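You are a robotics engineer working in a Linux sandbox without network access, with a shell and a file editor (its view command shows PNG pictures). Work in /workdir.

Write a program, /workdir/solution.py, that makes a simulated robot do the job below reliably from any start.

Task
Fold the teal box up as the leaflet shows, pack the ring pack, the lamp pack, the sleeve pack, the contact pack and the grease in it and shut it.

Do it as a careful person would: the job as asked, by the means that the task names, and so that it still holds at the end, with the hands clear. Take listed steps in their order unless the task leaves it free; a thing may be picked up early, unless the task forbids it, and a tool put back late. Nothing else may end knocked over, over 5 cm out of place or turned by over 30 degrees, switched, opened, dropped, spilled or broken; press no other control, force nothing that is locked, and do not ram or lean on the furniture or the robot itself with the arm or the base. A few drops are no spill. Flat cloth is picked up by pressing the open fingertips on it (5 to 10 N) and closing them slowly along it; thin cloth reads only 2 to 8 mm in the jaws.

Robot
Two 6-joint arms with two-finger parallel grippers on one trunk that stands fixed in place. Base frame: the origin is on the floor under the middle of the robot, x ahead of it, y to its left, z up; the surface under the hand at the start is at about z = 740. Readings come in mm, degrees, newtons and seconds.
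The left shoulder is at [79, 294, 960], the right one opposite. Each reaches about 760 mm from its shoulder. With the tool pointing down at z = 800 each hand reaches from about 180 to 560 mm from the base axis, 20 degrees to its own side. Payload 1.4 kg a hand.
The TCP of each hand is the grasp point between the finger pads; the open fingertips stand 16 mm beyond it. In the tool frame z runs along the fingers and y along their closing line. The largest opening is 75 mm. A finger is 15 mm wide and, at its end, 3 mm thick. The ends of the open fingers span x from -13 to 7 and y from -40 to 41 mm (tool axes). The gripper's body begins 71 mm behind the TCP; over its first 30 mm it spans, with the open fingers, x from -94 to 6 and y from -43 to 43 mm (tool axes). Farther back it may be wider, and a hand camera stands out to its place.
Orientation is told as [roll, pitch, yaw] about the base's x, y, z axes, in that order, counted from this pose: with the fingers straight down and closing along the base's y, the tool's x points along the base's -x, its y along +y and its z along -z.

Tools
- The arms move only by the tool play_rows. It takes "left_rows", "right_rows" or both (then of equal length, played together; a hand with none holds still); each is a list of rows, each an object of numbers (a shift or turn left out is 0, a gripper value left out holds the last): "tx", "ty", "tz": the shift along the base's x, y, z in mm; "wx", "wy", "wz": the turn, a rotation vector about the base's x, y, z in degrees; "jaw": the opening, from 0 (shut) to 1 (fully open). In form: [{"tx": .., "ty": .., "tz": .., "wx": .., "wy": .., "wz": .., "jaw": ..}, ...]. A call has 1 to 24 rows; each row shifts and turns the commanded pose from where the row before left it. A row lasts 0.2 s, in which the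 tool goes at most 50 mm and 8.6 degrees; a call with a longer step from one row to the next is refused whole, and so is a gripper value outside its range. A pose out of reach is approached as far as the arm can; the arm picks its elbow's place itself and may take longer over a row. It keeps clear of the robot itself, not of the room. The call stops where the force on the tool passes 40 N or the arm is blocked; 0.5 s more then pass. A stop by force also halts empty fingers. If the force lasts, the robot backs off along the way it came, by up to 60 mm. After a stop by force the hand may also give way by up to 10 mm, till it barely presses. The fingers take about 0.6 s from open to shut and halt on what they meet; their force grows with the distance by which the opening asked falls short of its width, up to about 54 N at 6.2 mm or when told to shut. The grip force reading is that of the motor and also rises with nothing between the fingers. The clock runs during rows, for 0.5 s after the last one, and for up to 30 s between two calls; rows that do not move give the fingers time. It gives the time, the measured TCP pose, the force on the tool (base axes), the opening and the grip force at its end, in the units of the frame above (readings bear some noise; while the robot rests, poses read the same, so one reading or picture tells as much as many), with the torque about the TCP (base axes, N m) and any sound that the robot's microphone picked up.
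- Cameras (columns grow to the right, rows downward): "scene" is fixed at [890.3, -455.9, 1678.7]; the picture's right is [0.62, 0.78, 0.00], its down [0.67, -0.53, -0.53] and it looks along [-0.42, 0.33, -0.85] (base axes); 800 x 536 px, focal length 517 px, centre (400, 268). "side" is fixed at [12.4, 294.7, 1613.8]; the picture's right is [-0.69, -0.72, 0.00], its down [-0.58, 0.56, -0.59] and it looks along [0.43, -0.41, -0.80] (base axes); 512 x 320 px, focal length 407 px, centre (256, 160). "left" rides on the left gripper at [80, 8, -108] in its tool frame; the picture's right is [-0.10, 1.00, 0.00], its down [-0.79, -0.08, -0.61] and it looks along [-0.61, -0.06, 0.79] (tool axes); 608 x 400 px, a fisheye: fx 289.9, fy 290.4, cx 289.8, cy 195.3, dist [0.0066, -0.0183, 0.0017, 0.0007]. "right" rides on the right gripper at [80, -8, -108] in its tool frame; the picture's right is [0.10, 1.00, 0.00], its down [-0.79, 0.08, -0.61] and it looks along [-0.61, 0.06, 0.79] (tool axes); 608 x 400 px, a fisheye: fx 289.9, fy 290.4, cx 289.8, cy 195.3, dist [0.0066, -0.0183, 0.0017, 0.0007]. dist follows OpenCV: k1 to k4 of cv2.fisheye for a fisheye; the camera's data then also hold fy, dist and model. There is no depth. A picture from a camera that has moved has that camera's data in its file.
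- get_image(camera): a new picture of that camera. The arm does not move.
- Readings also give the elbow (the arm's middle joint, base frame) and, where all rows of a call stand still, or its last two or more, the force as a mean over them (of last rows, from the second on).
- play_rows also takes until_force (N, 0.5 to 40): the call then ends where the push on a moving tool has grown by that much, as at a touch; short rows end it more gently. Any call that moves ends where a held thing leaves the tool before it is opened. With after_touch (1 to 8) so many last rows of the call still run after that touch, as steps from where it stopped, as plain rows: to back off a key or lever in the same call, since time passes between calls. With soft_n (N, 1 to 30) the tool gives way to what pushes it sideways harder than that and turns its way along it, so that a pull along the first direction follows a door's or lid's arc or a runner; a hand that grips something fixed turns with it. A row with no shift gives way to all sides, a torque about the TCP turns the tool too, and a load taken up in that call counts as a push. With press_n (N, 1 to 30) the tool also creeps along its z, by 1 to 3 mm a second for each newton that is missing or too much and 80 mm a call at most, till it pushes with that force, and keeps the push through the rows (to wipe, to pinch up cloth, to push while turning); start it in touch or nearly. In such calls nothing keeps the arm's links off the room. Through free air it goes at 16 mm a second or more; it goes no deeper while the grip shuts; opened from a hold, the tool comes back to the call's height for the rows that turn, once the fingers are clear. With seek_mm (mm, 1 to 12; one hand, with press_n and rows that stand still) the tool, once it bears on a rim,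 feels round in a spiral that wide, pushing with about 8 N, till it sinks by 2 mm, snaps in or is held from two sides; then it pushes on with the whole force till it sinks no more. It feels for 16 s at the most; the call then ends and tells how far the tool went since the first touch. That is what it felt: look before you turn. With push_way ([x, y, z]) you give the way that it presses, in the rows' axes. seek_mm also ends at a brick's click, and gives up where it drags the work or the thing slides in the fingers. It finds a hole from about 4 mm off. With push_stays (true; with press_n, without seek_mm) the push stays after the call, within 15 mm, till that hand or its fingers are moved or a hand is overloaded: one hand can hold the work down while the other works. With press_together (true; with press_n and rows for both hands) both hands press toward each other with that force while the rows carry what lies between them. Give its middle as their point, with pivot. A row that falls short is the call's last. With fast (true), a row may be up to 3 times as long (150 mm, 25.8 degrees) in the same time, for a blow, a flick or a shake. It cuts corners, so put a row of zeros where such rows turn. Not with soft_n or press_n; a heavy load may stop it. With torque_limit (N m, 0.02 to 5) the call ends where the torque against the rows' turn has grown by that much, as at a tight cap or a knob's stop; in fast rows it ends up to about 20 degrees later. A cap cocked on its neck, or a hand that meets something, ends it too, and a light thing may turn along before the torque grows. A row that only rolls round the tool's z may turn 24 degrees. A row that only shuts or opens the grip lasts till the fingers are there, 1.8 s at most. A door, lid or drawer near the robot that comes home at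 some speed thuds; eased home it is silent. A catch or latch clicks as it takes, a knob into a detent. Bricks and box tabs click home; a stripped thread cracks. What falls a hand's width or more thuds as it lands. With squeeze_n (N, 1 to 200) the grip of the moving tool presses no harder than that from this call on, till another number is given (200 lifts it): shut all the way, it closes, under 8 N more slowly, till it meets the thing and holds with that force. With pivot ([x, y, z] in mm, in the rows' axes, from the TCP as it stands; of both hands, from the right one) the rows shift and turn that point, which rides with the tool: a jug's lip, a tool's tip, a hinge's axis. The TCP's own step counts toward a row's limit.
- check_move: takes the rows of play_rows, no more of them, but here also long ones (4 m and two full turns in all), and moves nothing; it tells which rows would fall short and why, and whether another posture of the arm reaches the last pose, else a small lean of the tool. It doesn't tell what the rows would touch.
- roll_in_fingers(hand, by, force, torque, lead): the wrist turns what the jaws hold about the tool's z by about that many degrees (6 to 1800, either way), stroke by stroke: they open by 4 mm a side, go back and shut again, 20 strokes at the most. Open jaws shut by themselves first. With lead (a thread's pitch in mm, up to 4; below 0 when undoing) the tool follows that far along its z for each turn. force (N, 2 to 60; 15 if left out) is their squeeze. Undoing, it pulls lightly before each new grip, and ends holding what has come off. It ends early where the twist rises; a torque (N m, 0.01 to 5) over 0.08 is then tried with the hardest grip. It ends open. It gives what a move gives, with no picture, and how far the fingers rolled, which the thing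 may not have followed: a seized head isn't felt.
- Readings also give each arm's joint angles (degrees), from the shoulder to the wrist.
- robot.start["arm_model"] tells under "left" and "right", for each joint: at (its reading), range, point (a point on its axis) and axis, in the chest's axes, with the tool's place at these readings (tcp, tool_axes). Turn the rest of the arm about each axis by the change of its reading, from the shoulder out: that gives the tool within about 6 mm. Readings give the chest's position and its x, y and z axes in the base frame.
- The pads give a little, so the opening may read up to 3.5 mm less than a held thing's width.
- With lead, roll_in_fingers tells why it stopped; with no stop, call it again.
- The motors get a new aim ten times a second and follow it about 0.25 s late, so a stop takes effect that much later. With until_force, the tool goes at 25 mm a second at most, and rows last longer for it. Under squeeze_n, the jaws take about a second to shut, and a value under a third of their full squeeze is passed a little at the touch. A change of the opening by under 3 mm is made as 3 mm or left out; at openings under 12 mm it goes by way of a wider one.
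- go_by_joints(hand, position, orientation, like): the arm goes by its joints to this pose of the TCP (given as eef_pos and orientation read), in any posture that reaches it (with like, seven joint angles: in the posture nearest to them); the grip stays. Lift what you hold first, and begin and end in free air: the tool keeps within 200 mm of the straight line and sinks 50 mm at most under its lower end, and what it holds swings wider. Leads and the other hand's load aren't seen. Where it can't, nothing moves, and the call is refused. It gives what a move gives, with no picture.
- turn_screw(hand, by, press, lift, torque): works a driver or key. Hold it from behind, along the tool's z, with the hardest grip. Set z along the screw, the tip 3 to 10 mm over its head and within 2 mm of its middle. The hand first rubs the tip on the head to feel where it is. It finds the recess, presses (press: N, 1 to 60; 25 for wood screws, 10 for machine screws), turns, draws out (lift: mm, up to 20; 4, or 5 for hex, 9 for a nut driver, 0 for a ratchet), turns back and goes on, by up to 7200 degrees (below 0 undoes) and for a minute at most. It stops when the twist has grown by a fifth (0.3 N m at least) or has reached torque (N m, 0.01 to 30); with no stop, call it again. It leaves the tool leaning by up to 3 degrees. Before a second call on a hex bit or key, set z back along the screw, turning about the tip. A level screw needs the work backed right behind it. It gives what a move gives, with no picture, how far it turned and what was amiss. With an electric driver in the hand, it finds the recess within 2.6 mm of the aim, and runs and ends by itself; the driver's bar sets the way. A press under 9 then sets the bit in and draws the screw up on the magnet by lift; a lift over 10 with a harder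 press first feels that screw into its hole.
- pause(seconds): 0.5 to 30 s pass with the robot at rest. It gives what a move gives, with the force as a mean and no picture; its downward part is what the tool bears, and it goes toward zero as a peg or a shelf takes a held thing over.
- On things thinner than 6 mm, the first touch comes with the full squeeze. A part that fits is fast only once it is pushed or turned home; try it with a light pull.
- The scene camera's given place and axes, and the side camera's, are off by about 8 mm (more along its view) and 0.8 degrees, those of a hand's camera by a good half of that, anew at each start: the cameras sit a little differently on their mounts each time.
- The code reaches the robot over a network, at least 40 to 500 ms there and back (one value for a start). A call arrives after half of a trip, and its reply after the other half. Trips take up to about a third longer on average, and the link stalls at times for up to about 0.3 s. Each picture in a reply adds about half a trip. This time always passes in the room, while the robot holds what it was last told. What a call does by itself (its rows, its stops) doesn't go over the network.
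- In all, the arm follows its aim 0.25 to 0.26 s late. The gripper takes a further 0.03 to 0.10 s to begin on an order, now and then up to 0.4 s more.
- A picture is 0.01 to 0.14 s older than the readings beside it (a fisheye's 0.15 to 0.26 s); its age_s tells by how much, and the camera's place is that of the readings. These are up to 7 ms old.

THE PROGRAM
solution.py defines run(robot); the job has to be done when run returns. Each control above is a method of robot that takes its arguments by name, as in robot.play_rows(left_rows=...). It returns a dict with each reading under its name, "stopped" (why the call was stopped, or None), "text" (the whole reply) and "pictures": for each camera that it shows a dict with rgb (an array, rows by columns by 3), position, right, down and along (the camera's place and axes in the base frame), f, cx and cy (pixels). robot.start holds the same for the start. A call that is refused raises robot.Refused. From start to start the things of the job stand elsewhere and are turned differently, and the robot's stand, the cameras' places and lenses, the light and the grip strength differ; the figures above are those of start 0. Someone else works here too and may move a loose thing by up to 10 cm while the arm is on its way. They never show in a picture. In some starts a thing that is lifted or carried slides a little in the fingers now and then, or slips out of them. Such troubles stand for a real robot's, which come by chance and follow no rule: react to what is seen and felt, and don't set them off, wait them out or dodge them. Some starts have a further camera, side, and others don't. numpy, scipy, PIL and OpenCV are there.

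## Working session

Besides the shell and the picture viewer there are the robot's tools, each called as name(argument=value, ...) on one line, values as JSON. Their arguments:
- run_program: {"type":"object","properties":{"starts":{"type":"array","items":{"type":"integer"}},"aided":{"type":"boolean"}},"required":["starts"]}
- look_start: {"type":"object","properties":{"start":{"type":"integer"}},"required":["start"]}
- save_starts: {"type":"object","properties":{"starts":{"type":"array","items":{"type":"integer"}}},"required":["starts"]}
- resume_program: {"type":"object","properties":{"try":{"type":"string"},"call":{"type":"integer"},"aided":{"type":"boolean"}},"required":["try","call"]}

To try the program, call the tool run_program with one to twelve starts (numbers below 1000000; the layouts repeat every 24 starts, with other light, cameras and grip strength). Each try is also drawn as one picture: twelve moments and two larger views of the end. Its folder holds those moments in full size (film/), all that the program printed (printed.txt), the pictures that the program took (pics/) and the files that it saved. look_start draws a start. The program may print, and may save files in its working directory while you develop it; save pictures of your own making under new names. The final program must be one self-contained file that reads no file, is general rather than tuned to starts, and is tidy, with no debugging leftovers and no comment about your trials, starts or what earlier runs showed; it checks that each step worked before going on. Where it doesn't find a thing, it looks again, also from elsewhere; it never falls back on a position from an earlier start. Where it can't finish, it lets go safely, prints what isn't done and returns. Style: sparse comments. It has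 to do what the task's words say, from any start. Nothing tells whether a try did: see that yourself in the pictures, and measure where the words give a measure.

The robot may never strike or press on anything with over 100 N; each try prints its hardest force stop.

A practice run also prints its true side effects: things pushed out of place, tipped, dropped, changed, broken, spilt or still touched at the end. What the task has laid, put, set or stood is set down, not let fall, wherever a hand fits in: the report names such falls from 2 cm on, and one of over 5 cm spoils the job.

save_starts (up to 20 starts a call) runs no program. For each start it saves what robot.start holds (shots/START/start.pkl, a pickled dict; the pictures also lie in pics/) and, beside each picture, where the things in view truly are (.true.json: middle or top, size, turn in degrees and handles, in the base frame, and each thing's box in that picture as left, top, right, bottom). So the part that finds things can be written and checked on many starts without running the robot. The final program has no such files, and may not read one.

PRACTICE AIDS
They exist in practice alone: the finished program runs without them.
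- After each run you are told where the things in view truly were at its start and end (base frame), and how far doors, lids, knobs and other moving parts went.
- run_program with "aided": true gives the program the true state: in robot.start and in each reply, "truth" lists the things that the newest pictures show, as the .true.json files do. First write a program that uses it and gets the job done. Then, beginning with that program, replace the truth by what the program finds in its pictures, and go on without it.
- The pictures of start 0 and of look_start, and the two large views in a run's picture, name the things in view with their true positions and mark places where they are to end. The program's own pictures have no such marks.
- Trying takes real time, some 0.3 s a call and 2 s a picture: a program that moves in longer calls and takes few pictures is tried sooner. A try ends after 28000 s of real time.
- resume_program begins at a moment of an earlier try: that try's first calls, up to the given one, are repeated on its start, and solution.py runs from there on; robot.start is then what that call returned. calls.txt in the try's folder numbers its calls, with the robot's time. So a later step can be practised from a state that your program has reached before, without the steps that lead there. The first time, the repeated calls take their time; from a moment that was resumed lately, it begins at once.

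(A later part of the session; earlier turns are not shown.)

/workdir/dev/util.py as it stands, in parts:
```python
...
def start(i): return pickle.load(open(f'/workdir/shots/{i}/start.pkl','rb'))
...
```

View /workdir/runs/015_start80/film.png

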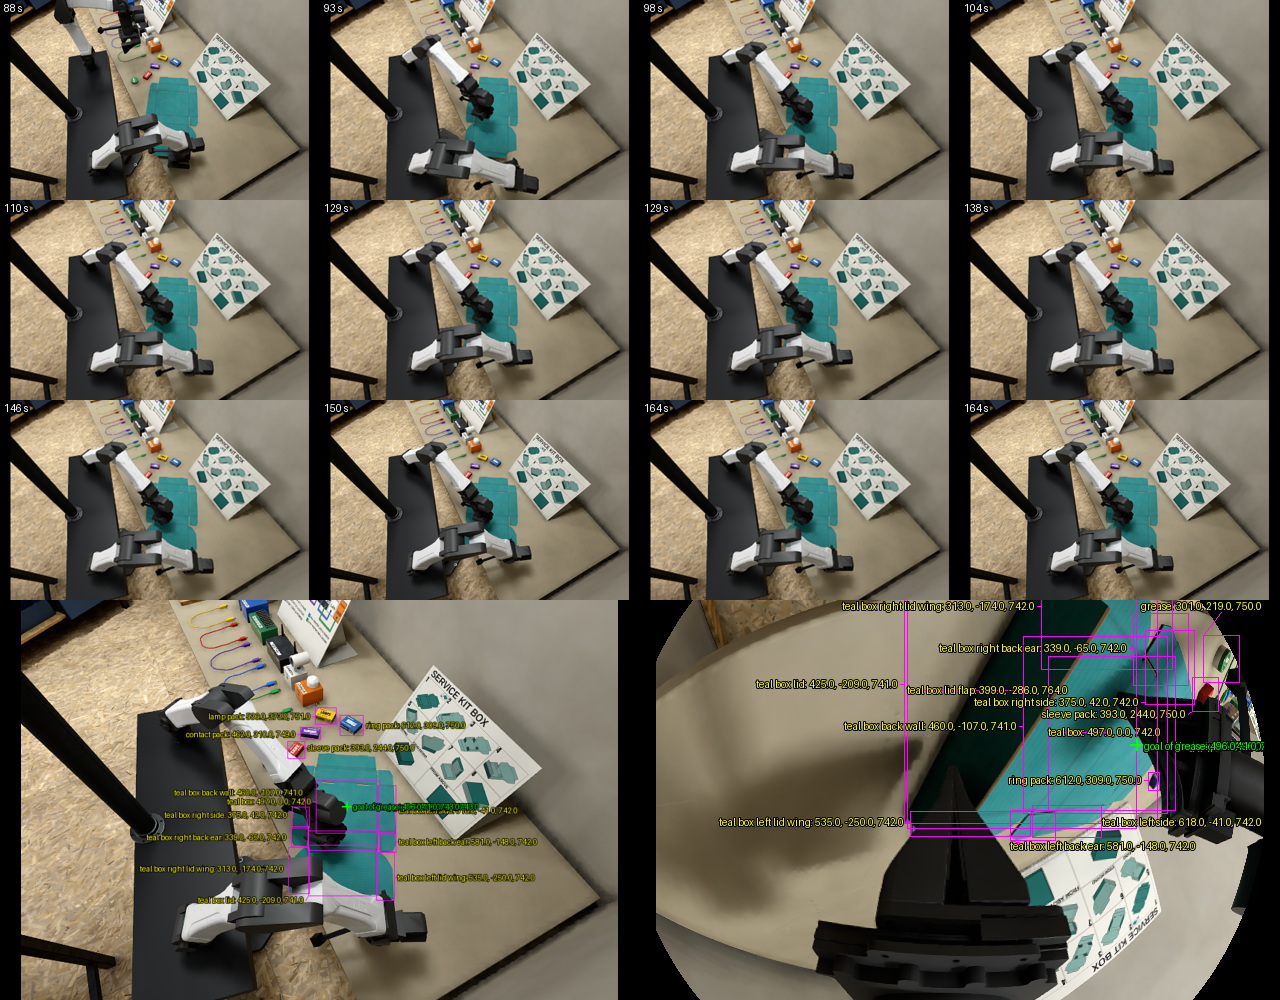

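```bash
cd /workdir/dev; cat > clash.py <<'E'
import pickle,re
from rig2 import *
from scipy.optimize import least_squares
K={h:Kin(m) for h,m in pickle.load(open('/workdir/shots/0/start.pkl','rb'))['arm_model'].items()}
o=pickle.load(open('../runs/016_start8/clash.pkl','rb'))
def frames(k,q):
    p,R,P,A=k.fk(q,True); n=lambda v:v/np.linalg.norm(v)
    f=n(P[3]-P[2]); f=rod(A[2],np.radians(13.7))@f; s=np.cross(f,A[2])
    w=np.cross(A[4],A[3])
    return p,R,P,A,f,s,w
print(frames(K['right'],np.array([0,90,90,0,90,0.]))[4:])
def balls(F,x):
    p,R,P,A,f,s,w=F; T=lambda *v:p+R@v
    B=[(P[1]+(P[2]-P[1])*t,38) for t in (.5,.75)]+[(P[2],45)]+[(P[3]-f*d,x[0]) for d in (60,110,160,210)]+[(P[3],x[1]),(P[4]-A[4]*x[2],x[3]),(P[4]-A[4]*x[2]+(P[3]-P[4]+A[4]*-39.5)*.6,x[4]),(T(-44,0,-150),x[5])]
    B+=[(T(-44,y*x[6],x[7]),x[8]) for y in (-1,1)]+[(T(x[9],0,x[10]),x[11]),(T(35,0,-125),15)]
    for y in (-1,1): B+=[(T(-3,y*39,8),9),(T(-8,y*43,-20),x[12]),(T(-28,y*x[14],-52),x[13])]
    return np.array([b[0] for b in B]),np.array([b[1] for b in B])
def gap(a,b): return (np.linalg.norm(a[0][:,None]-b[0],axis=2)-a[1][:,None]-b[1]).min()
def body(a,x):
    c,r=a[0][7:],a[1][7:]; d=np.stack([c[:,0]-x[15],np.maximum(c[:,2]-x[16],x[17]-c[:,2])],1)
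    return (np.linalg.norm(np.maximum(d,0),axis=1)+np.minimum(d.max(1),0)-r).min()
S=[]
for QL,QR,t in o:
    m={h:re.search(h+r' hand would fall short: row ([\d, ]+) \(row (\d+): (.*?);',t) for h in H}; Q={'left':QL,'right':QR}; F=lambda h,i:frames(K[h],Q[h][i])
    for h in H:
        if m[h] and 'body' in m[h][3]:
            rows=[int(v)-1 for v in m[h][1].split(',')]; other=any(m[k] and 'other' in m[k][3] for k in H)
            S.append(('b',-1,F(h,rows[0])))
            if rows[0]>0: S.append(('b',1,F(h,rows[0]-1)))
            e=max(i for i in rows if set(range(rows[0],i+1))<=set(rows))
            if e<17 and not other: S+=[('b',-1,F(h,e)),('b',1,F(h,e+1))]
        else: S.append(('b',1,F(h,0)))
    if 'body' in t: continue
    if 'other' in t:
        i=[int(m[h][2])-1 for h in H if m[h]]; S.append(('a',-1,F('left',max(i)),F('right',max(i))))
        if min(i)>0: S.append(('a',1,F('left',min(i)-1),F('right',min(i)-1)))
    else: S.append(('a',1,F('left',17),F('right',17)))
x0=np.array([32,40,5,38,32,38,25,-95,45,85,-120,28,16,28,50,125,915,860.])
val=lambda x:np.array([s[1]*(gap(balls(s[2],x),balls(s[3],x)) if s[0]=='a' else body(balls(s[2],x),x)) for s in S])
x=least_squares(lambda x:np.r_[np.minimum(val(x)-3,0)/4,(x-x0)/np.r_[[8]*15,30,30,40]],x0,loss='soft_l1').x
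v=val(x); a=np.array([s[0]=='a' for s in S]); sg=np.array([s[1] for s in S]); print(x.round(0).tolist())
for n,k in (('arm',a),('body',~a)):
    for g in (-1,1): print(n,g,(k&(sg==g)).sum(),np.sort(v[k&(sg==g)])[:10])
E
python clash.py
```

```text
(array([ 0.,  0., -1.]), array([1., 0., 0.]), array([-0., -0., -1.]))
[-7.0, 22.0, -46.0, 18.0, 4.0, 18.0, 60.0, -13.0, 12.0, 73.0, -132.0, 6.0, 1.0, 16.0, 119.0, 252.0, 894.0, 899.0]
arm -1 60 [-49.8 -38.2 -34.5 -34.5 -28.  -27.8 -22.  -17.4 -16.5 -16.4]
arm 1 138 [-22.9 -22.2 -21.6 -19.5 -17.  -14.  -13.2 -12.7 -12.2 -12.2]
body -1 114 [-22.1 -20.5 -18.8 -18.1 -17.6 -16.3 -13.9 -13.1 -13.1 -12.7]
body 1 388 [-15.1 -13.5 -13.4 -13.3 -13.1 -12.1 -11.6 -11.  -10.9 -10.7]
```

```bash
cd /workdir/dev; cat > t.py <<'E'
exec(open('clash.py').read().split('S=[]')[0])
x0=np.array([32,40,5,38,32,38,25,-95,45,85,-120,28,16,28,50,125,915,860.])
n=0
for QL,QR,t in o:
    m={h:re.search(h+r' hand would fall short: row ([\d, ]+) \(row (\d+): (.*?);',t) for h in H}; Q={'left':QL,'right':QR}; F=lambda h,i:frames(K[h],Q[h][i])
    for h in H:
        if m[h] and 'body' in m[h][3] and n<14:
            n+=1; i=int(m[h][2])-1; f=F(h,i); print(h,m[h][1][:6],'..',m[h][1][-3:],'tcp',f[0].round(),'wrist',f[2][3].round(),'cam',(f[0]+f[1]@[80,0,-108]).round(),Q[h][i].round())
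G=[]
for QL,QR,t in o:
    if 'body' in t: continue
    i=[int(v)-1 for v in re.findall(r'\(row (\d+):',t)]; k=min(i) if i else 17
    a,b=balls(frames(K['left'],QL[k]),x0),balls(frames(K['right'],QR[k]),x0); D=np.linalg.norm(a[0][:,None]-b[0],axis=2)-a[1][:,None]-b[1]
    G.append((bool(i),round(D.min()),k,tuple(map(int,np.unravel_index(D.argmin(),D.shape)))))
print(sorted(g[1:] for g in G if g[0])); print(sorted(g[1] for g in G if not g[0]))
E
python t.py
```

```text
(array([ 0.,  0., -1.]), array([1., 0., 0.]), array([-0., -0., -1.]))
right 1, 2,  ..  18 tcp [273.  -8. 774.] wrist [ 245.  -50. 1014.] cam [161. -25. 848.] [ 53.  26. 124.  11. 100.  49.]
left 1, 2,  ..  18 tcp [199. -10. 760.] wrist [170.  37. 998.] cam [109.  64. 826.] [ 67.  25. 131.   2. 100.  28.]
left 1, 2,  ..  15 tcp [217.  99. 760.] wrist [231. 159. 994.] cam [129. 141. 852.] [ 40.  17. 147.   0.  79.  34.]
left 1, 2,  ..  13 tcp [267. 136. 760.] wrist [ 234.  161. 1002.] cam [162. 100. 836.] [ 39.  15. 146.   4. 103.  61.]
left 1, 2,  ..  18 tcp [216. 160. 760.] wrist [123. 204. 979.] cam [ 94. 204. 793.] [ 57.   6. 172. -30. 115.  26.]
right 1, 2,  ..  15 tcp [163.  39. 760.] wrist [132.  86. 996.] cam [164. -37. 871.] [ 79.  42. 101.  37.  98. -22.]
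left 1, 2,  ..  14 tcp [226. 262. 760.] wrist [145. 209. 976.] cam [209. 323. 879.] [ 47.   9. 170.  -9. 111. -64.]
left 1, 2,  .. , 4 tcp [257. 215. 760.] wrist [ 217.  200. 1001.] cam [307. 284. 864.] [ 32.   9. 155.  12.  87. -99.]
right 1, 2 .. , 2 tcp [ 197. -163.  760.] wrist [ 255. -144.  996.] cam [ 156. -230.  870.] [ 39.  20. 140.  23.  81.  -7.]
left 1, 2,  ..  17 tcp [250. 182. 760.] wrist [168. 223. 987.] cam [177. 281. 815.] [ 35.   5. 168. -24.  88. -26.]
right 1, 2,  ..  18 tcp [197.  -7. 826.] wrist [  74.   -8. 1021.] cam [206. -39. 957.] [ 87.  22. 128.  25. 121. -76.]
right 1, 2,  .. , 8 tcp [ 199. -117.  760.] wrist [ 155. -132.  999.] cam [ 172. -219.  843.] [ 61.  11. 154.  -2.  94. -26.]
left 1, 2,  ..  17 tcp [169. 224. 883.] wrist [ 114.  264. 1119.] cam [172. 339. 952.] [ 33. -52. 156.  55.  75. -66.]
right 1, 2,  ..  18 tcp [244. -66. 760.] wrist [ 192. -109.  995.] cam [ 152. -143.  820.] [ 55.  18. 144.  -8.  99.  11.]
[(-52, 17, (17, 20)), (-50, 14, (17, 11)), (-48, 15, (11, 11)), (-48, 16, (11, 11)), (-44, 13, (11, 11)), (-44, 14, (11, 12)), (-43, 13, (11, 20)), (-43, 15, (11, 20)), (-40, 16, (11, 17)), (-39, 14, (11, 11)), (-38, 13, (11, 20)), (-38, 14, (11, 17)), (-36, 11, (12, 20)), (-36, 12, (11, 19)), (-36, 15, (11, 13)), (-35, 14, (12, 12)), (-34, 15, (17, 14)), (-34, 15, (19, 11)), (-33, 12, (11, 11)), (-32, 16, (11, 12)), (-29, 15, (17, 20)), (-26, 10, (20, 12)), (-26, 12, (11, 12)), (-25, 14, (10, 13)), (-21, 14, (14, 20)), (-19, 13, (11, 12)), (-19, 15, (11, 20)), (-19, 16, (15, 11)), (-16, 12, (12, 12)), (-14, 10, (10, 17)), (-14, 10, (17, 12)), (-13, 10, (11, 11)), (-11, 11, (11, 12)), (-10, 11, (14, 17)), (-9, 12, (20, 10)), (-8, 12, (12, 11)), (-6, 13, (11, 13)), (-4, 13, (12, 20)), (-3, 10, (12, 8)), (-3, 15, (17, 16)), (-1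, 10, (11, 12)), (-1, 12, (18, 12)), (-1, 13, (12, 12)), (1, 13, (8, 20)), (3, 12, (17, 14)), (3, 15, (17, 12)), (4, 8, (17, 12)), (5, 10, (12, 8)), (5, 12, (17, 12)), (6, 10, (20, 12)), (6, 11, (11, 20)), (8, 8, (10, 17)), (8, 11, (12, 11)), (9, 10, (8, 12)), (11, 14, (16, 14)), (15, 12, (13, 10)), (20, 9, (11, 7)), (23, 11, (8, 20)), (24, 8, (8, 8)), (28, 6, (8, 11))]
[-77, -74, -74, -72, -70, -67, -65, -63, -63, -63, -62, -60, -59, -58, -57, -56, -56, -55, -55, -55, -55, -54, -54, -54, -52, -51, -50, -50, -49, -48, -48, -47, -45, -45, -45, -43, -43, -43, -43, -42, -42, -41, -40, -40, -40, -39, -39, -38, -38, -38, -37, -36, -36, -35, -35, -35, -35, -33, -32, -31, -30, -30, -28, -28, -27, -27, -26, -26, -23, -22, -19, -18, -17, -17, -16, -13, -11, -6]
```

```bash
cd /workdir; ls; ls dev; ls runs; wc -l dev/*.py
```

```text
dev
geo.py
pics
runs
shots
solution.py
start0
view
__pycache__
cache
cal.pkl
cal.py
cal2.py
cal3.py
cal4.py
calib.py
clash.py
flat.py
kin.py
mont.py
reach.py
rect.npy
rect.py
rig.py
rig2.py
stiff.py
t.py
top.py
util.py
003_start0
004_start7
004_start8
005_start13
005_start32
005_start5
005_start7
005_start8
006_start104
006_start32
006_start56
006_start8
006_start80
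007_start56
007_start8
007_start80
008_start56
008_start8
008_start80
009_start56
009_start8
009_start80
010_start56
010_start8
011_start80
012_start80
013_start80
014_start80
015_start80
016_start8
   36 dev/cal.py
   56 dev/cal2.py
   60 dev/cal3.py
   29 dev/cal4.py
   41 dev/calib.py
   43 dev/clash.py
   63 dev/flat.py
   33 dev/kin.py
   15 dev/mont.py
   16 dev/reach.py
   26 dev/rect.py
   75 dev/rig.py
   51 dev/rig2.py
   10 dev/stiff.py
   15 dev/t.py
   14 dev/top.py
   23 dev/util.py
  606 total
```

```bash
cd /workdir/dev; cat util.py kin.py flat.py calib.py
```

```text
import os,json,pickle,numpy as np,cv2
def truth(i):
    T={}
    for f in os.listdir(f'/workdir/shots/{i}/pics'):
        if f.endswith('true.json'):
            for t in json.load(open(f'/workdir/shots/{i}/pics/'+f))['things']: T[t['name']]=t
    return T
def start(i): return pickle.load(open(f'/workdir/shots/{i}/start.pkl','rb'))
def loadpic(path):
    p=json.load(open(path[:-4]+'.json'))
    for k in ('position','right','down','along','dist'):
        if k in p: p[k]=np.array(p[k])
    p['rgb']=cv2.imread(path)[:,:,::-1].copy()
    return p
def proj(p,X):
    R=np.array([p['right'],p['down'],p['along']]); c=(X-p['position'])@R.T
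    if p.get('model')=='fisheye':
        r=np.hypot(c[...,0],c[...,1])+1e-9; t=np.arctan2(r,c[...,2]); k=p['dist']; t2=t*t
        d=t*(1+t2*(k[0]+t2*(k[1]+t2*(k[2]+t2*k[3]))))
        return np.stack([p['cx']+p['f']*d*c[...,0]/r,p['cy']+p['fy']*d*c[...,1]/r],-1)
    return np.stack([p['cx']+p['f']*c[...,0]/c[...,2],p['cy']+p.get('fy',p['f'])*c[...,1]/c[...,2]],-1)
def Rz(a):
    a=np.radians(a); return np.array([[np.cos(a),-np.sin(a),0],[np.sin(a),np.cos(a),0],[0,0,1]])
import numpy as np
from scipy.spatial.transform import Rotation as Rot
R0=np.diag([-1.,1,-1])
def rpy(o): return Rot.from_euler('xyz',o,degrees=True).as_matrix()@R0
def rv(v): return Rot.from_rotvec(np.asarray(v,float),degrees=True).as_matrix()
def logr(R): return Rot.from_matrix(R).as_rotvec(degrees=True)
def rod(a,t):
    K=np.array([[0,-a[2],a[1]],[a[2],0,-a[0]],[-a[1],a[0],0]]); return np.eye(3)+np.sin(t)*K+(1-np.cos(t))*K@K
IDX=[0,1,3,4,5,6]
class Kin:
    def __init__(s,m,chest=(0,0,960)):
        s.q0=np.array(m['at'])[IDX]; s.lim=np.array(m['range'])[IDX]
        s.pt=np.array(m['point'])[IDX]+chest; s.ax=np.array(m['axis'])[IDX]; s.ax/=np.linalg.norm(s.ax,axis=1)[:,None]
        s.tcp=np.array(m['tcp'])+chest; s.R=Rot.from_matrix(np.array(m['tool_axes']).T).as_matrix()
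    def fk(s,q,full=False):
        R=np.eye(3); t=np.zeros(3); P=[];A=[]
        for i in range(6):
            P.append(R@s.pt[i]+t); A.append(R@s.ax[i])
            Ri=rod(s.ax[i],np.radians(q[i]-s.q0[i])); t=R@(s.pt[i]-Ri@s.pt[i])+t; R=R@Ri
        p=R@s.tcp+t
        return (p,R@s.R,np.array(P),np.array(A)) if full else (p,R@s.R)
    def ik(s,p,R,q=None,it=60):
        q=np.array(s.q0 if q is None else q,float); lo=s.lim[:,0].copy(); lo[2]=max(lo[2],min(q[2],22))
        def err(q):
            pp,RR,P,A=s.fk(q,True); return np.r_[p-pp,np.radians(logr(R@RR.T))*200],np.r_[np.cross(A,pp-P).T,A.T*200]
        e,J=err(q); lam=10
        for _ in range(it):
            if np.abs(e).max()<0.05 or lam>1e7: break
            d=np.degrees(np.linalg.solve(J.T@J+np.eye(6)*lam,J.T@e))
            q1=np.clip(q+d*min(1,25/np.abs(d).max()),lo,s.lim[:,1]); e1,J1=err(q1)
            if e1@e1<e@e: q,e,J=q1,e1,J1; lam=max(lam/3,1)
            else: lam*=8
        return q,np.linalg.norm(e)
from util import *; from kin import *
from scipy.optimize import least_squares
from scipy import ndimage as ni
half=[(0,-198.5),(39,-198.5),(41,-201.5),(72,-201.5),(74,-198.5),(96,-198.5),(98.5,-146.5),(98.5,-140),(102,-140),(102,-84),(105,-84),(105,-143.5),(143,-143.5),(153.5,-123),(153.5,-84),(155,-84),(155,84),(153.5,84),(153.5,123),(143,143.5),(105,143.5),(105,84),(102,84),(102,140),(98,140),(98,146),(110,151),(122,162),(133,178),(143,198),(143,281),(98,297),(98,304),(92,304),(81,350),(0,350)]
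OUT=np.array(half[1:-1]+[(-x,y) for x,y in half[-2:0:-1]],float)
def sdf(poly=OUT):
    S=4; m=np.zeros((900*S,700*S),np.uint8); cv2.fillPoly(m,[np.round((poly+[350,370])*S*16).astype(np.int32)],1,shift=4)
    d=(cv2.distanceTransform(1-m,cv2.DIST_L2,0)-cv2.distanceTransform(m,cv2.DIST_L2,0)).astype(float)/S; d=cv2.GaussianBlur(d,(0,0),1.5)
    return lambda P: ni.map_coordinates(d,[(P[:,1]+370)*S,(P[:,0]+350)*S],order=1,mode='nearest')
D=sdf()
def rays(p,uv):
    x=(uv[:,0]-p['cx'])/p['f']; y=(uv[:,1]-p['cy'])/p.get('fy',p['f'])
    if p.get('model')=='fisheye':
        d=np.hypot(x,y)+1e-9; t=d.copy(); k=p['dist']
        for _ in range(6): t2=t*t; t=d/(1+t2*(k[0]+t2*(k[1]+t2*(k[2]+t2*k[3]))))
        return np.stack([np.sin(t)*x/d,np.sin(t)*y/d,np.cos(t)],1)
    v=np.stack([x,y,np.ones_like(x)],1); return v/np.linalg.norm(v,axis=1)[:,None]
def edgepts(p):
    f=cv2.GaussianBlur(p['rgb'].astype(np.float32),(0,0),0.8); s=f.mean(-1)
    t=((f[...,1]+f[...,2])/2-f[...,0])/(s+12)
    hue=(f[...,1]-f[...,2])/(s+12)
    m=((t>0.25)&(np.abs(hue)<0.3)&(s>25)).astype(np.uint8)
    n,l,st,_=cv2.connectedComponentsWithStats(m); m=np.isin(l,[i for i in range(1,n) if st[i,4]>0.15*st[1:,4].max()]).astype(np.uint8)
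    pts=np.concatenate([c[:,0] for c in cv2.findContours(m,cv2.RETR_LIST,cv2.CHAIN_APPROX_NONE)[0]]).astype(float)
    g=cv2.GaussianBlur(m.astype(np.float32),(0,0),1.5); gy,gx=np.gradient(g)
    S=lambda a,P: ni.map_coordinates(a,[P[...,1],P[...,0]],order=1,mode='nearest')
    nrm=-np.stack([S(gx,pts),S(gy,pts)],1); nrm/=np.linalg.norm(nrm,axis=1)[:,None]+1e-9
    ks=np.arange(-4,4.1,0.5); prof=S(f[...,0],pts[:,None]+nrm[:,None]*ks[:,None])
    ok=(prof[:,-1]>prof[:,0]+25)&(prof[:,-1]>75)&(S(t,pts+4*nrm)<0.1)
    w=np.clip((prof-prof[:,:1])/(prof[:,-1:]-prof[:,:1]+1e-6),0,1); off=4-np.trapezoid(w,ks,axis=1)
    return (pts+nrm*off[:,None])[ok]
def fit(p,c,B,z=741.5):
    uv=edgepts(p); v=rays(p,uv)@np.array([p['right'],p['down'],p['along']])
    def res(x,sc=1):
        d=v@rv(x[3:]).T; o=p['position']+x[:3]; k=(z-o[2])/d[:,2]; P=(o+d*k[:,None]-c)@B
        return np.r_[D(P)/np.abs(k)*p['f'],x[:3]/15,x[3:]/4]
    x=np.zeros(6)
    for fs in (10,3,1): x=least_squares(res,x,loss='cauchy',f_scale=fs).x
    q=dict(p); q['position']=p['position']+x[:3]
    for k in('right','down','along'): q[k]=rv(x[3:])@p[k]
    return q,x,np.median(np.abs(res(x))),len(uv)
def rect(p,c,B,S=2,z=742):
    GX,GY=np.meshgrid(np.arange(-180,180,1/S),np.arange(-220,370,1/S))
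    X=np.stack([GX,GY,np.zeros_like(GX)],-1)@B.T+[c[0],c[1],z]; uv=proj(p,X).astype(np.float32)
    im=cv2.remap(p['rgb'],uv[...,0],uv[...,1],cv2.INTER_CUBIC)
    for a,b in zip(OUT,np.roll(OUT,1,0)):
        for t in np.arange(0,1,4/np.linalg.norm(a-b)): cv2.circle(im,tuple(np.round((a+(b-a)*t+[180,220])*S).astype(int)),0,(255,0,0),-1)
    return im
if __name__=='__main__':
    np.set_printoptions(precision=1,suppress=True,linewidth=200)
    ims=[]
    for st in (8,7):
        b=truth(st)['teal box']; c=np.array(b['centre'],float); B=Rz(b['yaw'])
        for n in ('000','002','005'):
            p=loadpic(f'/workdir/runs/004_start{st}/pics/{n}_right.png'); q,x,e,N=fit(p,c,B)
            tip=np.array([80,8,-124.])
            print(st,n,x,round(e,2),N,'tip err',x[:3]+(rv(x[3:])-np.eye(3))@tip)
            if n in('002','005') and st==7 or (st==8 and n=='005'): ims.append(rect(q,c,B))
    cv2.imwrite('/workdir/view/a.png',np.hstack(ims)[:,:,::-1])
    for st in range(24):
        b=truth(st)['teal box']; c=np.array(b['centre'],float); B=Rz(b['yaw']); s=start(st)
        p=s['pictures']['right']; q,x,e,N=fit(p,c,B); q2,x2,e2,N2=fit(s['pictures']['scene'],c,B)
        print(st,x,round(e,2),N,'tip err',x[:3]+(rv(x[3:])-np.eye(3))@tip,'| scene',x2,round(e2,2),N2)
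from flat import *
CR=lambda p: np.array([p['right'],p['down'],p['along']]).T
SOFT=np.array([0,.07,.08,.4,.45,0])
SG=np.array([.4,.7,.7,3.5,1.2,2.5, 3,3,3, 4,3,4,.35,.35,.35])
def sag(k,q):
    p,R,P,A=k.fk(q,True); com=[(P[1]+P[2])/2,(P[2]+P[3])/2,P[4],p+R@[-44,0,-110]]; m=[1.2,1.0,.5,1.0]; first=[1,2,3,5]
    return SOFT*np.array([sum(A[j]@np.cross(cm-P[j],[0,0,-9.81e-3*mm]) for cm,mm,f in zip(com,m,first) if f>=j) for j in range(6)])
class Cal:
    def __init__(s,k,q0): s.k=k; s.q0=np.array([0,20,90,70,90,0.]); s.x=np.zeros(15); s.views=[]
    def shift(s,x): return x[6:9]+s.k.fk(s.q0)[0]-s.k.fk(s.q0+np.r_[0,0,0,x[3:6]])[0]
    def true(s,q,x=None,g=None,sh=None):
        x=s.x if x is None else x
        p,R=s.k.fk(q+x[:6]+(sag(s.k,q) if g is None else g)); return p+(s.shift(x) if sh is None else sh),R
    def joints(s,p,R,q):
        qq,e=s.k.ik(p-s.shift(s.x),R,q+s.x[:6]); qq=qq-s.x[:6]; return qq-sag(s.k,qq),e
    def add(s,pic,pose,q,c,B):
        q,_=s.k.ik(*pose,q)
        s.views.append(dict(q=q,g=sag(s.k,q),pm=pose[1].T@(pic['position']-pose[0]),Rm=pose[1].T@CR(pic),v=rays(pic,edgepts(pic)[::3]),c=c,B=B))
    def cam(s,d,x,sh=None):
        p,R=s.true(d['q'],x,d['g'],sh); return p+R@(d['pm']+x[9:12]),R@rv(x[12:])@d['Rm']
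    def solve(s):
        def res(x,fs):
            r=[]; sh=s.shift(x)
            for d in s.views:
                o,R=s.cam(d,x,sh); u=d['v']@R.T; k=(741.5-o[2])/np.minimum(u[:,2],-0.05); r.append(D((o+u*k[:,None]-d['c'])@d['B'])/np.abs(k)*290)
            r=np.concatenate(r); s.err=np.median(np.abs(r))
            return np.r_[.25*np.sign(r)*fs*np.sqrt(np.log1p((r/fs)**2)),x/SG]
        for fs in (12,3,1): s.x=least_squares(res,s.x,args=(fs,),x_scale=SG,max_nfev=12).x
if __name__=='__main__':
    np.set_printoptions(precision=1,suppress=True,linewidth=200)
    K={h:Kin(m) for h,m in start(0)['arm_model'].items()}
    for (st,h),Ds in pickle.load(open('cal.pkl','rb')).items():
        log,pics=pickle.load(open(f'/workdir/runs/005_start{st}/log.pkl','rb')); pics=[p for p in pics if p['cam']==h]
        C=Cal(K[h],np.array(log[0][h+'_joint angles'])[IDX])
        for p,d in zip(pics,Ds): C.add(p,p['pose'][h],p['q'][h],d['c'],d['B'])
        V=C.views
        for n in (3,14):
            C.views=V[:n]; C.solve(); E=[]
            for v,d in zip(V,Ds):
                o,R=C.cam(v,C.x); E.append(o+R@[0,-17,147]-d['true']['position']-CR(d['true'])@[0,-17,147])
            print(st,h,n,C.x,round(C.err,2),np.sqrt(np.mean(np.square(E),0)))
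```

```bash
cd /workdir/dev; cat rig.py rig2.py; cat ../runs/015*/solution.py
```

```text
import os,sys,time,pickle,re,numpy as np
from kin import *
from util import Rz,proj
np.set_printoptions(precision=1,suppress=True,linewidth=200)
H=('left','right')
SHORT={'right front ear':'RFe','left front ear':'LFe','right back ear':'RBe','left back ear':'LBe','right side':'R','left side':'L','front wall':'F','wall top':'T','inner wall':'I','back wall':'B','lid':'Lid','right lid wing':'Rw','left lid wing':'Lw'}
def tool(z,y):
    z=np.array(z,float); z/=np.linalg.norm(z); y=np.array(y,float); y-=z*(y@z); y/=np.linalg.norm(y)
    return np.stack([np.cross(y,z),y,z],1)
class Rig:
    def __init__(s,robot):
        s.r=robot; sys.stdout=open('out.txt','w'); s.no=int(re.search(r'start(\d+)',os.getcwd()).group(1)); s.pics=[]; s.last={}; s.T={}; s.log=[]; s.n=0; s.t0=time.time()
        s.take(robot.start)
        if 'left_eef_pos' not in s.last: s.take(robot.pause(seconds=0.5)); s.n+=1
        s.K={h:Kin(m) for h,m in pickle.load(open('/workdir/shots/0/start.pkl','rb'))['arm_model'].items()}
        s.cmd={h:s.pose(h) for h in H}
    def take(s,r):
        s.last.update(r)
        s.seen=[t['name'] for t in r.get('truth',[])]
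        for t in r.get('truth',[]): s.T[t['name']]=t
        s.log.append({k:v for k,v in r.items() if k!='pictures'})
        return r
    def pose(s,h): return np.array(s.last[h+'_eef_pos']),rpy(s.last[h+'_orientation'])
    def q(s,h): return np.array(s.last[h+'_joint angles'])[IDX]
    def box(s):
        b=s.T['teal box']; return np.array([*b['centre'][:2],740.]),Rz(b['yaw'])
    def state(s):
        b=s.T.get('teal box',{})
        return f"box {b.get('centre')} {b.get('yaw')} t{b.get('tilt')} "+' '.join(f"{SHORT.get(n[9:],n[9:])}={s.T[n]['now']:.0f}" for n in sorted(s.seen) if 'now' in s.T[n])
    def say(s,tag,hands,r):
        ex=[l for l in r['text'].split('\n') if not re.match(r'(time|left_|right_|chest|left joints|right joints|stopped|taken)',l)]
        print(f"#{s.n} {tag} t={s.last['time']} rt={time.time()-s.t0:.0f}",r.get('stopped') or '',ex or '')
        for h in hands:
            p,R=s.pose(h); c,C=s.cmd[h]
            print(f"   {h[0]} p={p} d={p-c} dr={logr(R@C.T)} F={np.array(s.last[h+'_ft_force'])} o={s.last[h+'_opening']} g={s.last[h+'_finger_force']}")
        print('   '+s.state(),flush=True)
    def call(s,name,tag='',hands=(),**kw):
        r=s.take(getattr(s.r,name)(**kw)); s.n+=1
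        if tag: s.say(tag,hands,r)
        return r
    def pic(s,c,tag=''):
        p=s.call('get_image',tag,camera=c)['pictures'][c]; s.pics.append(dict(p,cam=c,n=s.n,q={h:s.q(h) for h in H},pose={h:s.pose(h) for h in H},T=dict(s.T),seen=list(s.seen),last={k:v for k,v in s.last.items() if k not in('pictures','truth','text','arm_model')})); return s.pics[-1]
    def dense(s,h,way,mm,deg):
        p,R=s.cmd[h]; out=[]
        for w in way:
            p1=p if w[0] is None else np.array(w[0],float); R1=R if len(w)<2 or w[1] is None else w[1]
            v=logr(R1@R.T); n=max(1,int(np.ceil(max(np.linalg.norm(p1-p)/mm,np.linalg.norm(v)/deg))))
            for i in range(1,n+1): out.append((p+(p1-p)*i/n,rv(v*i/n)@R,w[2] if len(w)>2 else None))
            p,R=p1,R1
        return out
    def go(s,tag,left=None,right=None,mm=45,deg=8,**kw):
        W={h:s.dense(h,w,mm,deg) for h,w in(('left',left),('right',right)) if w}
        n=max(len(w) for w in W.values())
        for h in W: W[h]+=[W[h][-1]]*(n-len(W[h]))
        for a in range(0,n,24):
            args={}
            for h in W:
                rows=[]; p,R=s.cmd[h]
                for p1,R1,j in W[h][a:a+24]:
                    row=dict(zip(('tx','ty','tz','wx','wy','wz'),map(float,np.round(np.r_[p1-p,logr(R1@R.T)],4))))
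                    if j is not None: row['jaw']=float(np.clip(j/75,0,1))
                    rows.append(row); p,R=p1,R1
                args[h+'_rows']=rows; s.cmd[h]=(p,R)
            r=s.call('play_rows',tag,list(W),**args,**kw)
            s.log[-1]['cmd']=dict(s.cmd)
            if r['stopped'] or 'press_n' in kw or 'out of reach' in r['text']:
                for h in W: s.cmd[h]=s.pose(h)
                if r['stopped']: break
        return r
    def save(s): pickle.dump((s.log,s.pics),open('log.pkl','wb')); sys.stdout.flush()

SH={'left':np.array([60,300.]),'right':np.array([60,-300.])}
def lean(h,p,tilt=0,roll=0,side=0):
    az=np.degrees(np.arctan2(*(np.array(p[:2])-SH[h])[::-1]))
    return Rz(az)@rv([side,0,0])@rv([0,-tilt,0])@Rz(roll)@R0
from rig import *
from calib import Cal
KP=np.array([80,80,80,10,10,10.])
TIP=np.array([0,0,16.])
def ori(az,tilt=0,tdir=0):
    """tool whose body side (-x) points to azimuth az; fingers tipped by tilt toward azimuth tdir"""
    return Rz(tdir)@rv([0,-tilt,0])@Rz(az-tdir)@R0
class Rig2(Rig):
    def __init__(s,robot):
        super().__init__(robot); s.want={}; s.cal={h:Cal(s.K[h],None) for h in H}; s.c,s.B=s.box()
        s.cf=f'/workdir/dev/cache/cal{s.no}.pkl'; s.known=os.path.exists(s.cf)
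        if s.known:
            for h,x in pickle.load(open(s.cf,'rb')).items(): s.cal[h].x=x
    def look(s,h,solve=True):
        p=s.pic(h); s.cal[h].add(p,s.pose(h),s.q(h),s.c,s.B)
        if solve: s.cal[h].solve(); print('cal',h,s.cal[h].x,s.cal[h].err)
    def calibrate(s):
        if s.known: return
        c=s.c
        for dl,dr,tl,rl in (([-120,170,130],[-140,-120,130],10,0),([-60,130,90],[-60,-150,90],25,55),([-90,150,90],[-150,-130,110],0,-50)):
            pl=c+dl; pr=c+dr
            v=pl[:2]-SH['left']; pl[:2]=SH['left']+v*min(1,(460+3.5*tl)/np.linalg.norm(v))
            s.go('',left=[(pl,lean('left',pl,tl,-rl),0),(None,)],right=[(pr,lean('right',pr,tl,rl),0),(None,)])
            for h in H: s.look(h,False)
        for h in H: s.cal[h].solve(); print('cal',h,s.cal[h].x,s.cal[h].err)
        os.makedirs('/workdir/dev/cache',exist_ok=True); pickle.dump({h:s.cal[h].x for h in H},open(s.cf,'wb'))
    def tip(s,h,cmd=False):
        q,_=s.K[h].ik(*(s.cmd[h] if cmd else s.pose(h)),s.q(h)); p,R=s.cal[h].true(q); return s.B.T@(p+R@TIP-s.c),s.B.T@R
    def W(s,h,tip,R,F=None,at=None):
        Rw=s.B@R; q,e=s.cal[h].joints(s.c+s.B@np.array(tip,float)-Rw@TIP,Rw,s.q(h))
        if e>1: print('!! reach',h,tip,round(e),q)
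        if F is not None:
            p,Rq,P,A=s.K[h].fk(q,True); pt=p+Rq@TIP+(0 if at is None else s.B@(np.array(at)-tip))
            q=q+np.degrees(np.cross(A,(pt-P)/1000)@(s.B@np.array(F,float))/KP)
        return s.K[h].fk(q)
    def mv(s,tag,left=None,right=None,**kw):
        A={}
        for h,way in (('left',left),('right',right)):
            if not way: continue
            R=s.tip(h,True)[1]; A[h]=[]
            for w in way:
                if len(w)>1 and w[1] is not None: R=w[1]
                A[h].append(((None,None) if w[0] is None else s.W(h,w[0],R,*w[3:]))+tuple(w[2:3])); s.want[h]=w[0] if w[0] is not None else s.want[h]
        return s.go(tag,**A,**kw)
    def say(s,tag,hands,r):
        ex=[l for l in r['text'].split('\n') if not re.match(r'(time|left_|right_|chest|left joints|right joints|stopped|taken)',l)]
        o=f"#{s.n} {tag} t={s.last['time']:.0f} {r.get('stopped') or ''} {ex or ''}"
        for h in hands:
            t=s.tip(h)[0]; o+=f" {h[0]}{t} e{t-s.want.get(h,0)} F{(s.B.T@s.last[h+'_ft_force']).round().astype(int)} o{s.last[h+'_opening']:.0f}/{s.last[h+'_finger_force']:.0f} y{np.degrees(np.arcsin(s.tip(h)[1][2,1])):.0f}"
        b=s.T['teal box']; o+=f" | {(s.B.T@(b['centre']-s.c)).round().astype(int)} {(b['yaw']-np.degrees(np.arctan2(s.B[1,0],s.B[0,0]))+180)%360-180:.0f} t{b['tilt']} "
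        print(o+' '.join(f"{SHORT.get(n[9:],n[9:])}={s.T[n]['now']:.0f}" for n in sorted(s.seen) if abs(s.T[n].get('now',0))>0.6),flush=True)
import sys; sys.path.insert(0,'/workdir/dev')
from rig2 import *
def U(az): return np.array([np.cos(np.radians(az)),np.sin(np.radians(az)),0])
Z=np.array([0,0,1.])
def run(robot):
    g=Rig2(robot); name='teal box lid flap'
    try:
        R=ori(200,30,270); g.mv('',right=[((-30,380,70),R,0)])
        RL=ori(150,30,140); g.mv('',left=[((55,160,60),RL,0)]); g.mv('hold',left=[((55,160,8),),((55,160,-3),),((55,160,2),RL,0,-18*Z)],mm=15); g.c,g.B=g.box()
        P=np.array([-30,303,1.5]); u=U(90)
        def arc(a,r,t=0): a=np.radians(a); return P+u*(r*np.cos(a)+t*np.sin(a))+Z*(r*np.sin(a)-t*np.cos(a))
        def n(a): a=np.radians(a); return -u*np.sin(a)+Z*np.cos(a)
        for a,wait in ((120,0),(120,0),(120,15),(140,0),(160,0),(178,0)):
            now=g.T[name]['now']; g.c,g.B=g.box()
            g.mv('',right=[(arc(now-25,29,4),R,0)],mm=25)
            g.mv(f'fold{a}',right=[(arc(b,29,4),R,0,n(b)*np.clip((b-now)/10,0,5)) for b in np.arange(a,now-20,-10)[::-1]],mm=15)
            if wait: g.call('pause','wait',seconds=wait)
            if a==178: g.pic('right'); g.pic('scene')
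            g.mv('back',right=[(arc(b,29,4),R,0) for b in np.arange(a,a*.55-30,-15)]+[(None,)]*3,mm=20)
        g.call('pause','pause',seconds=10)
    finally: g.save()
```

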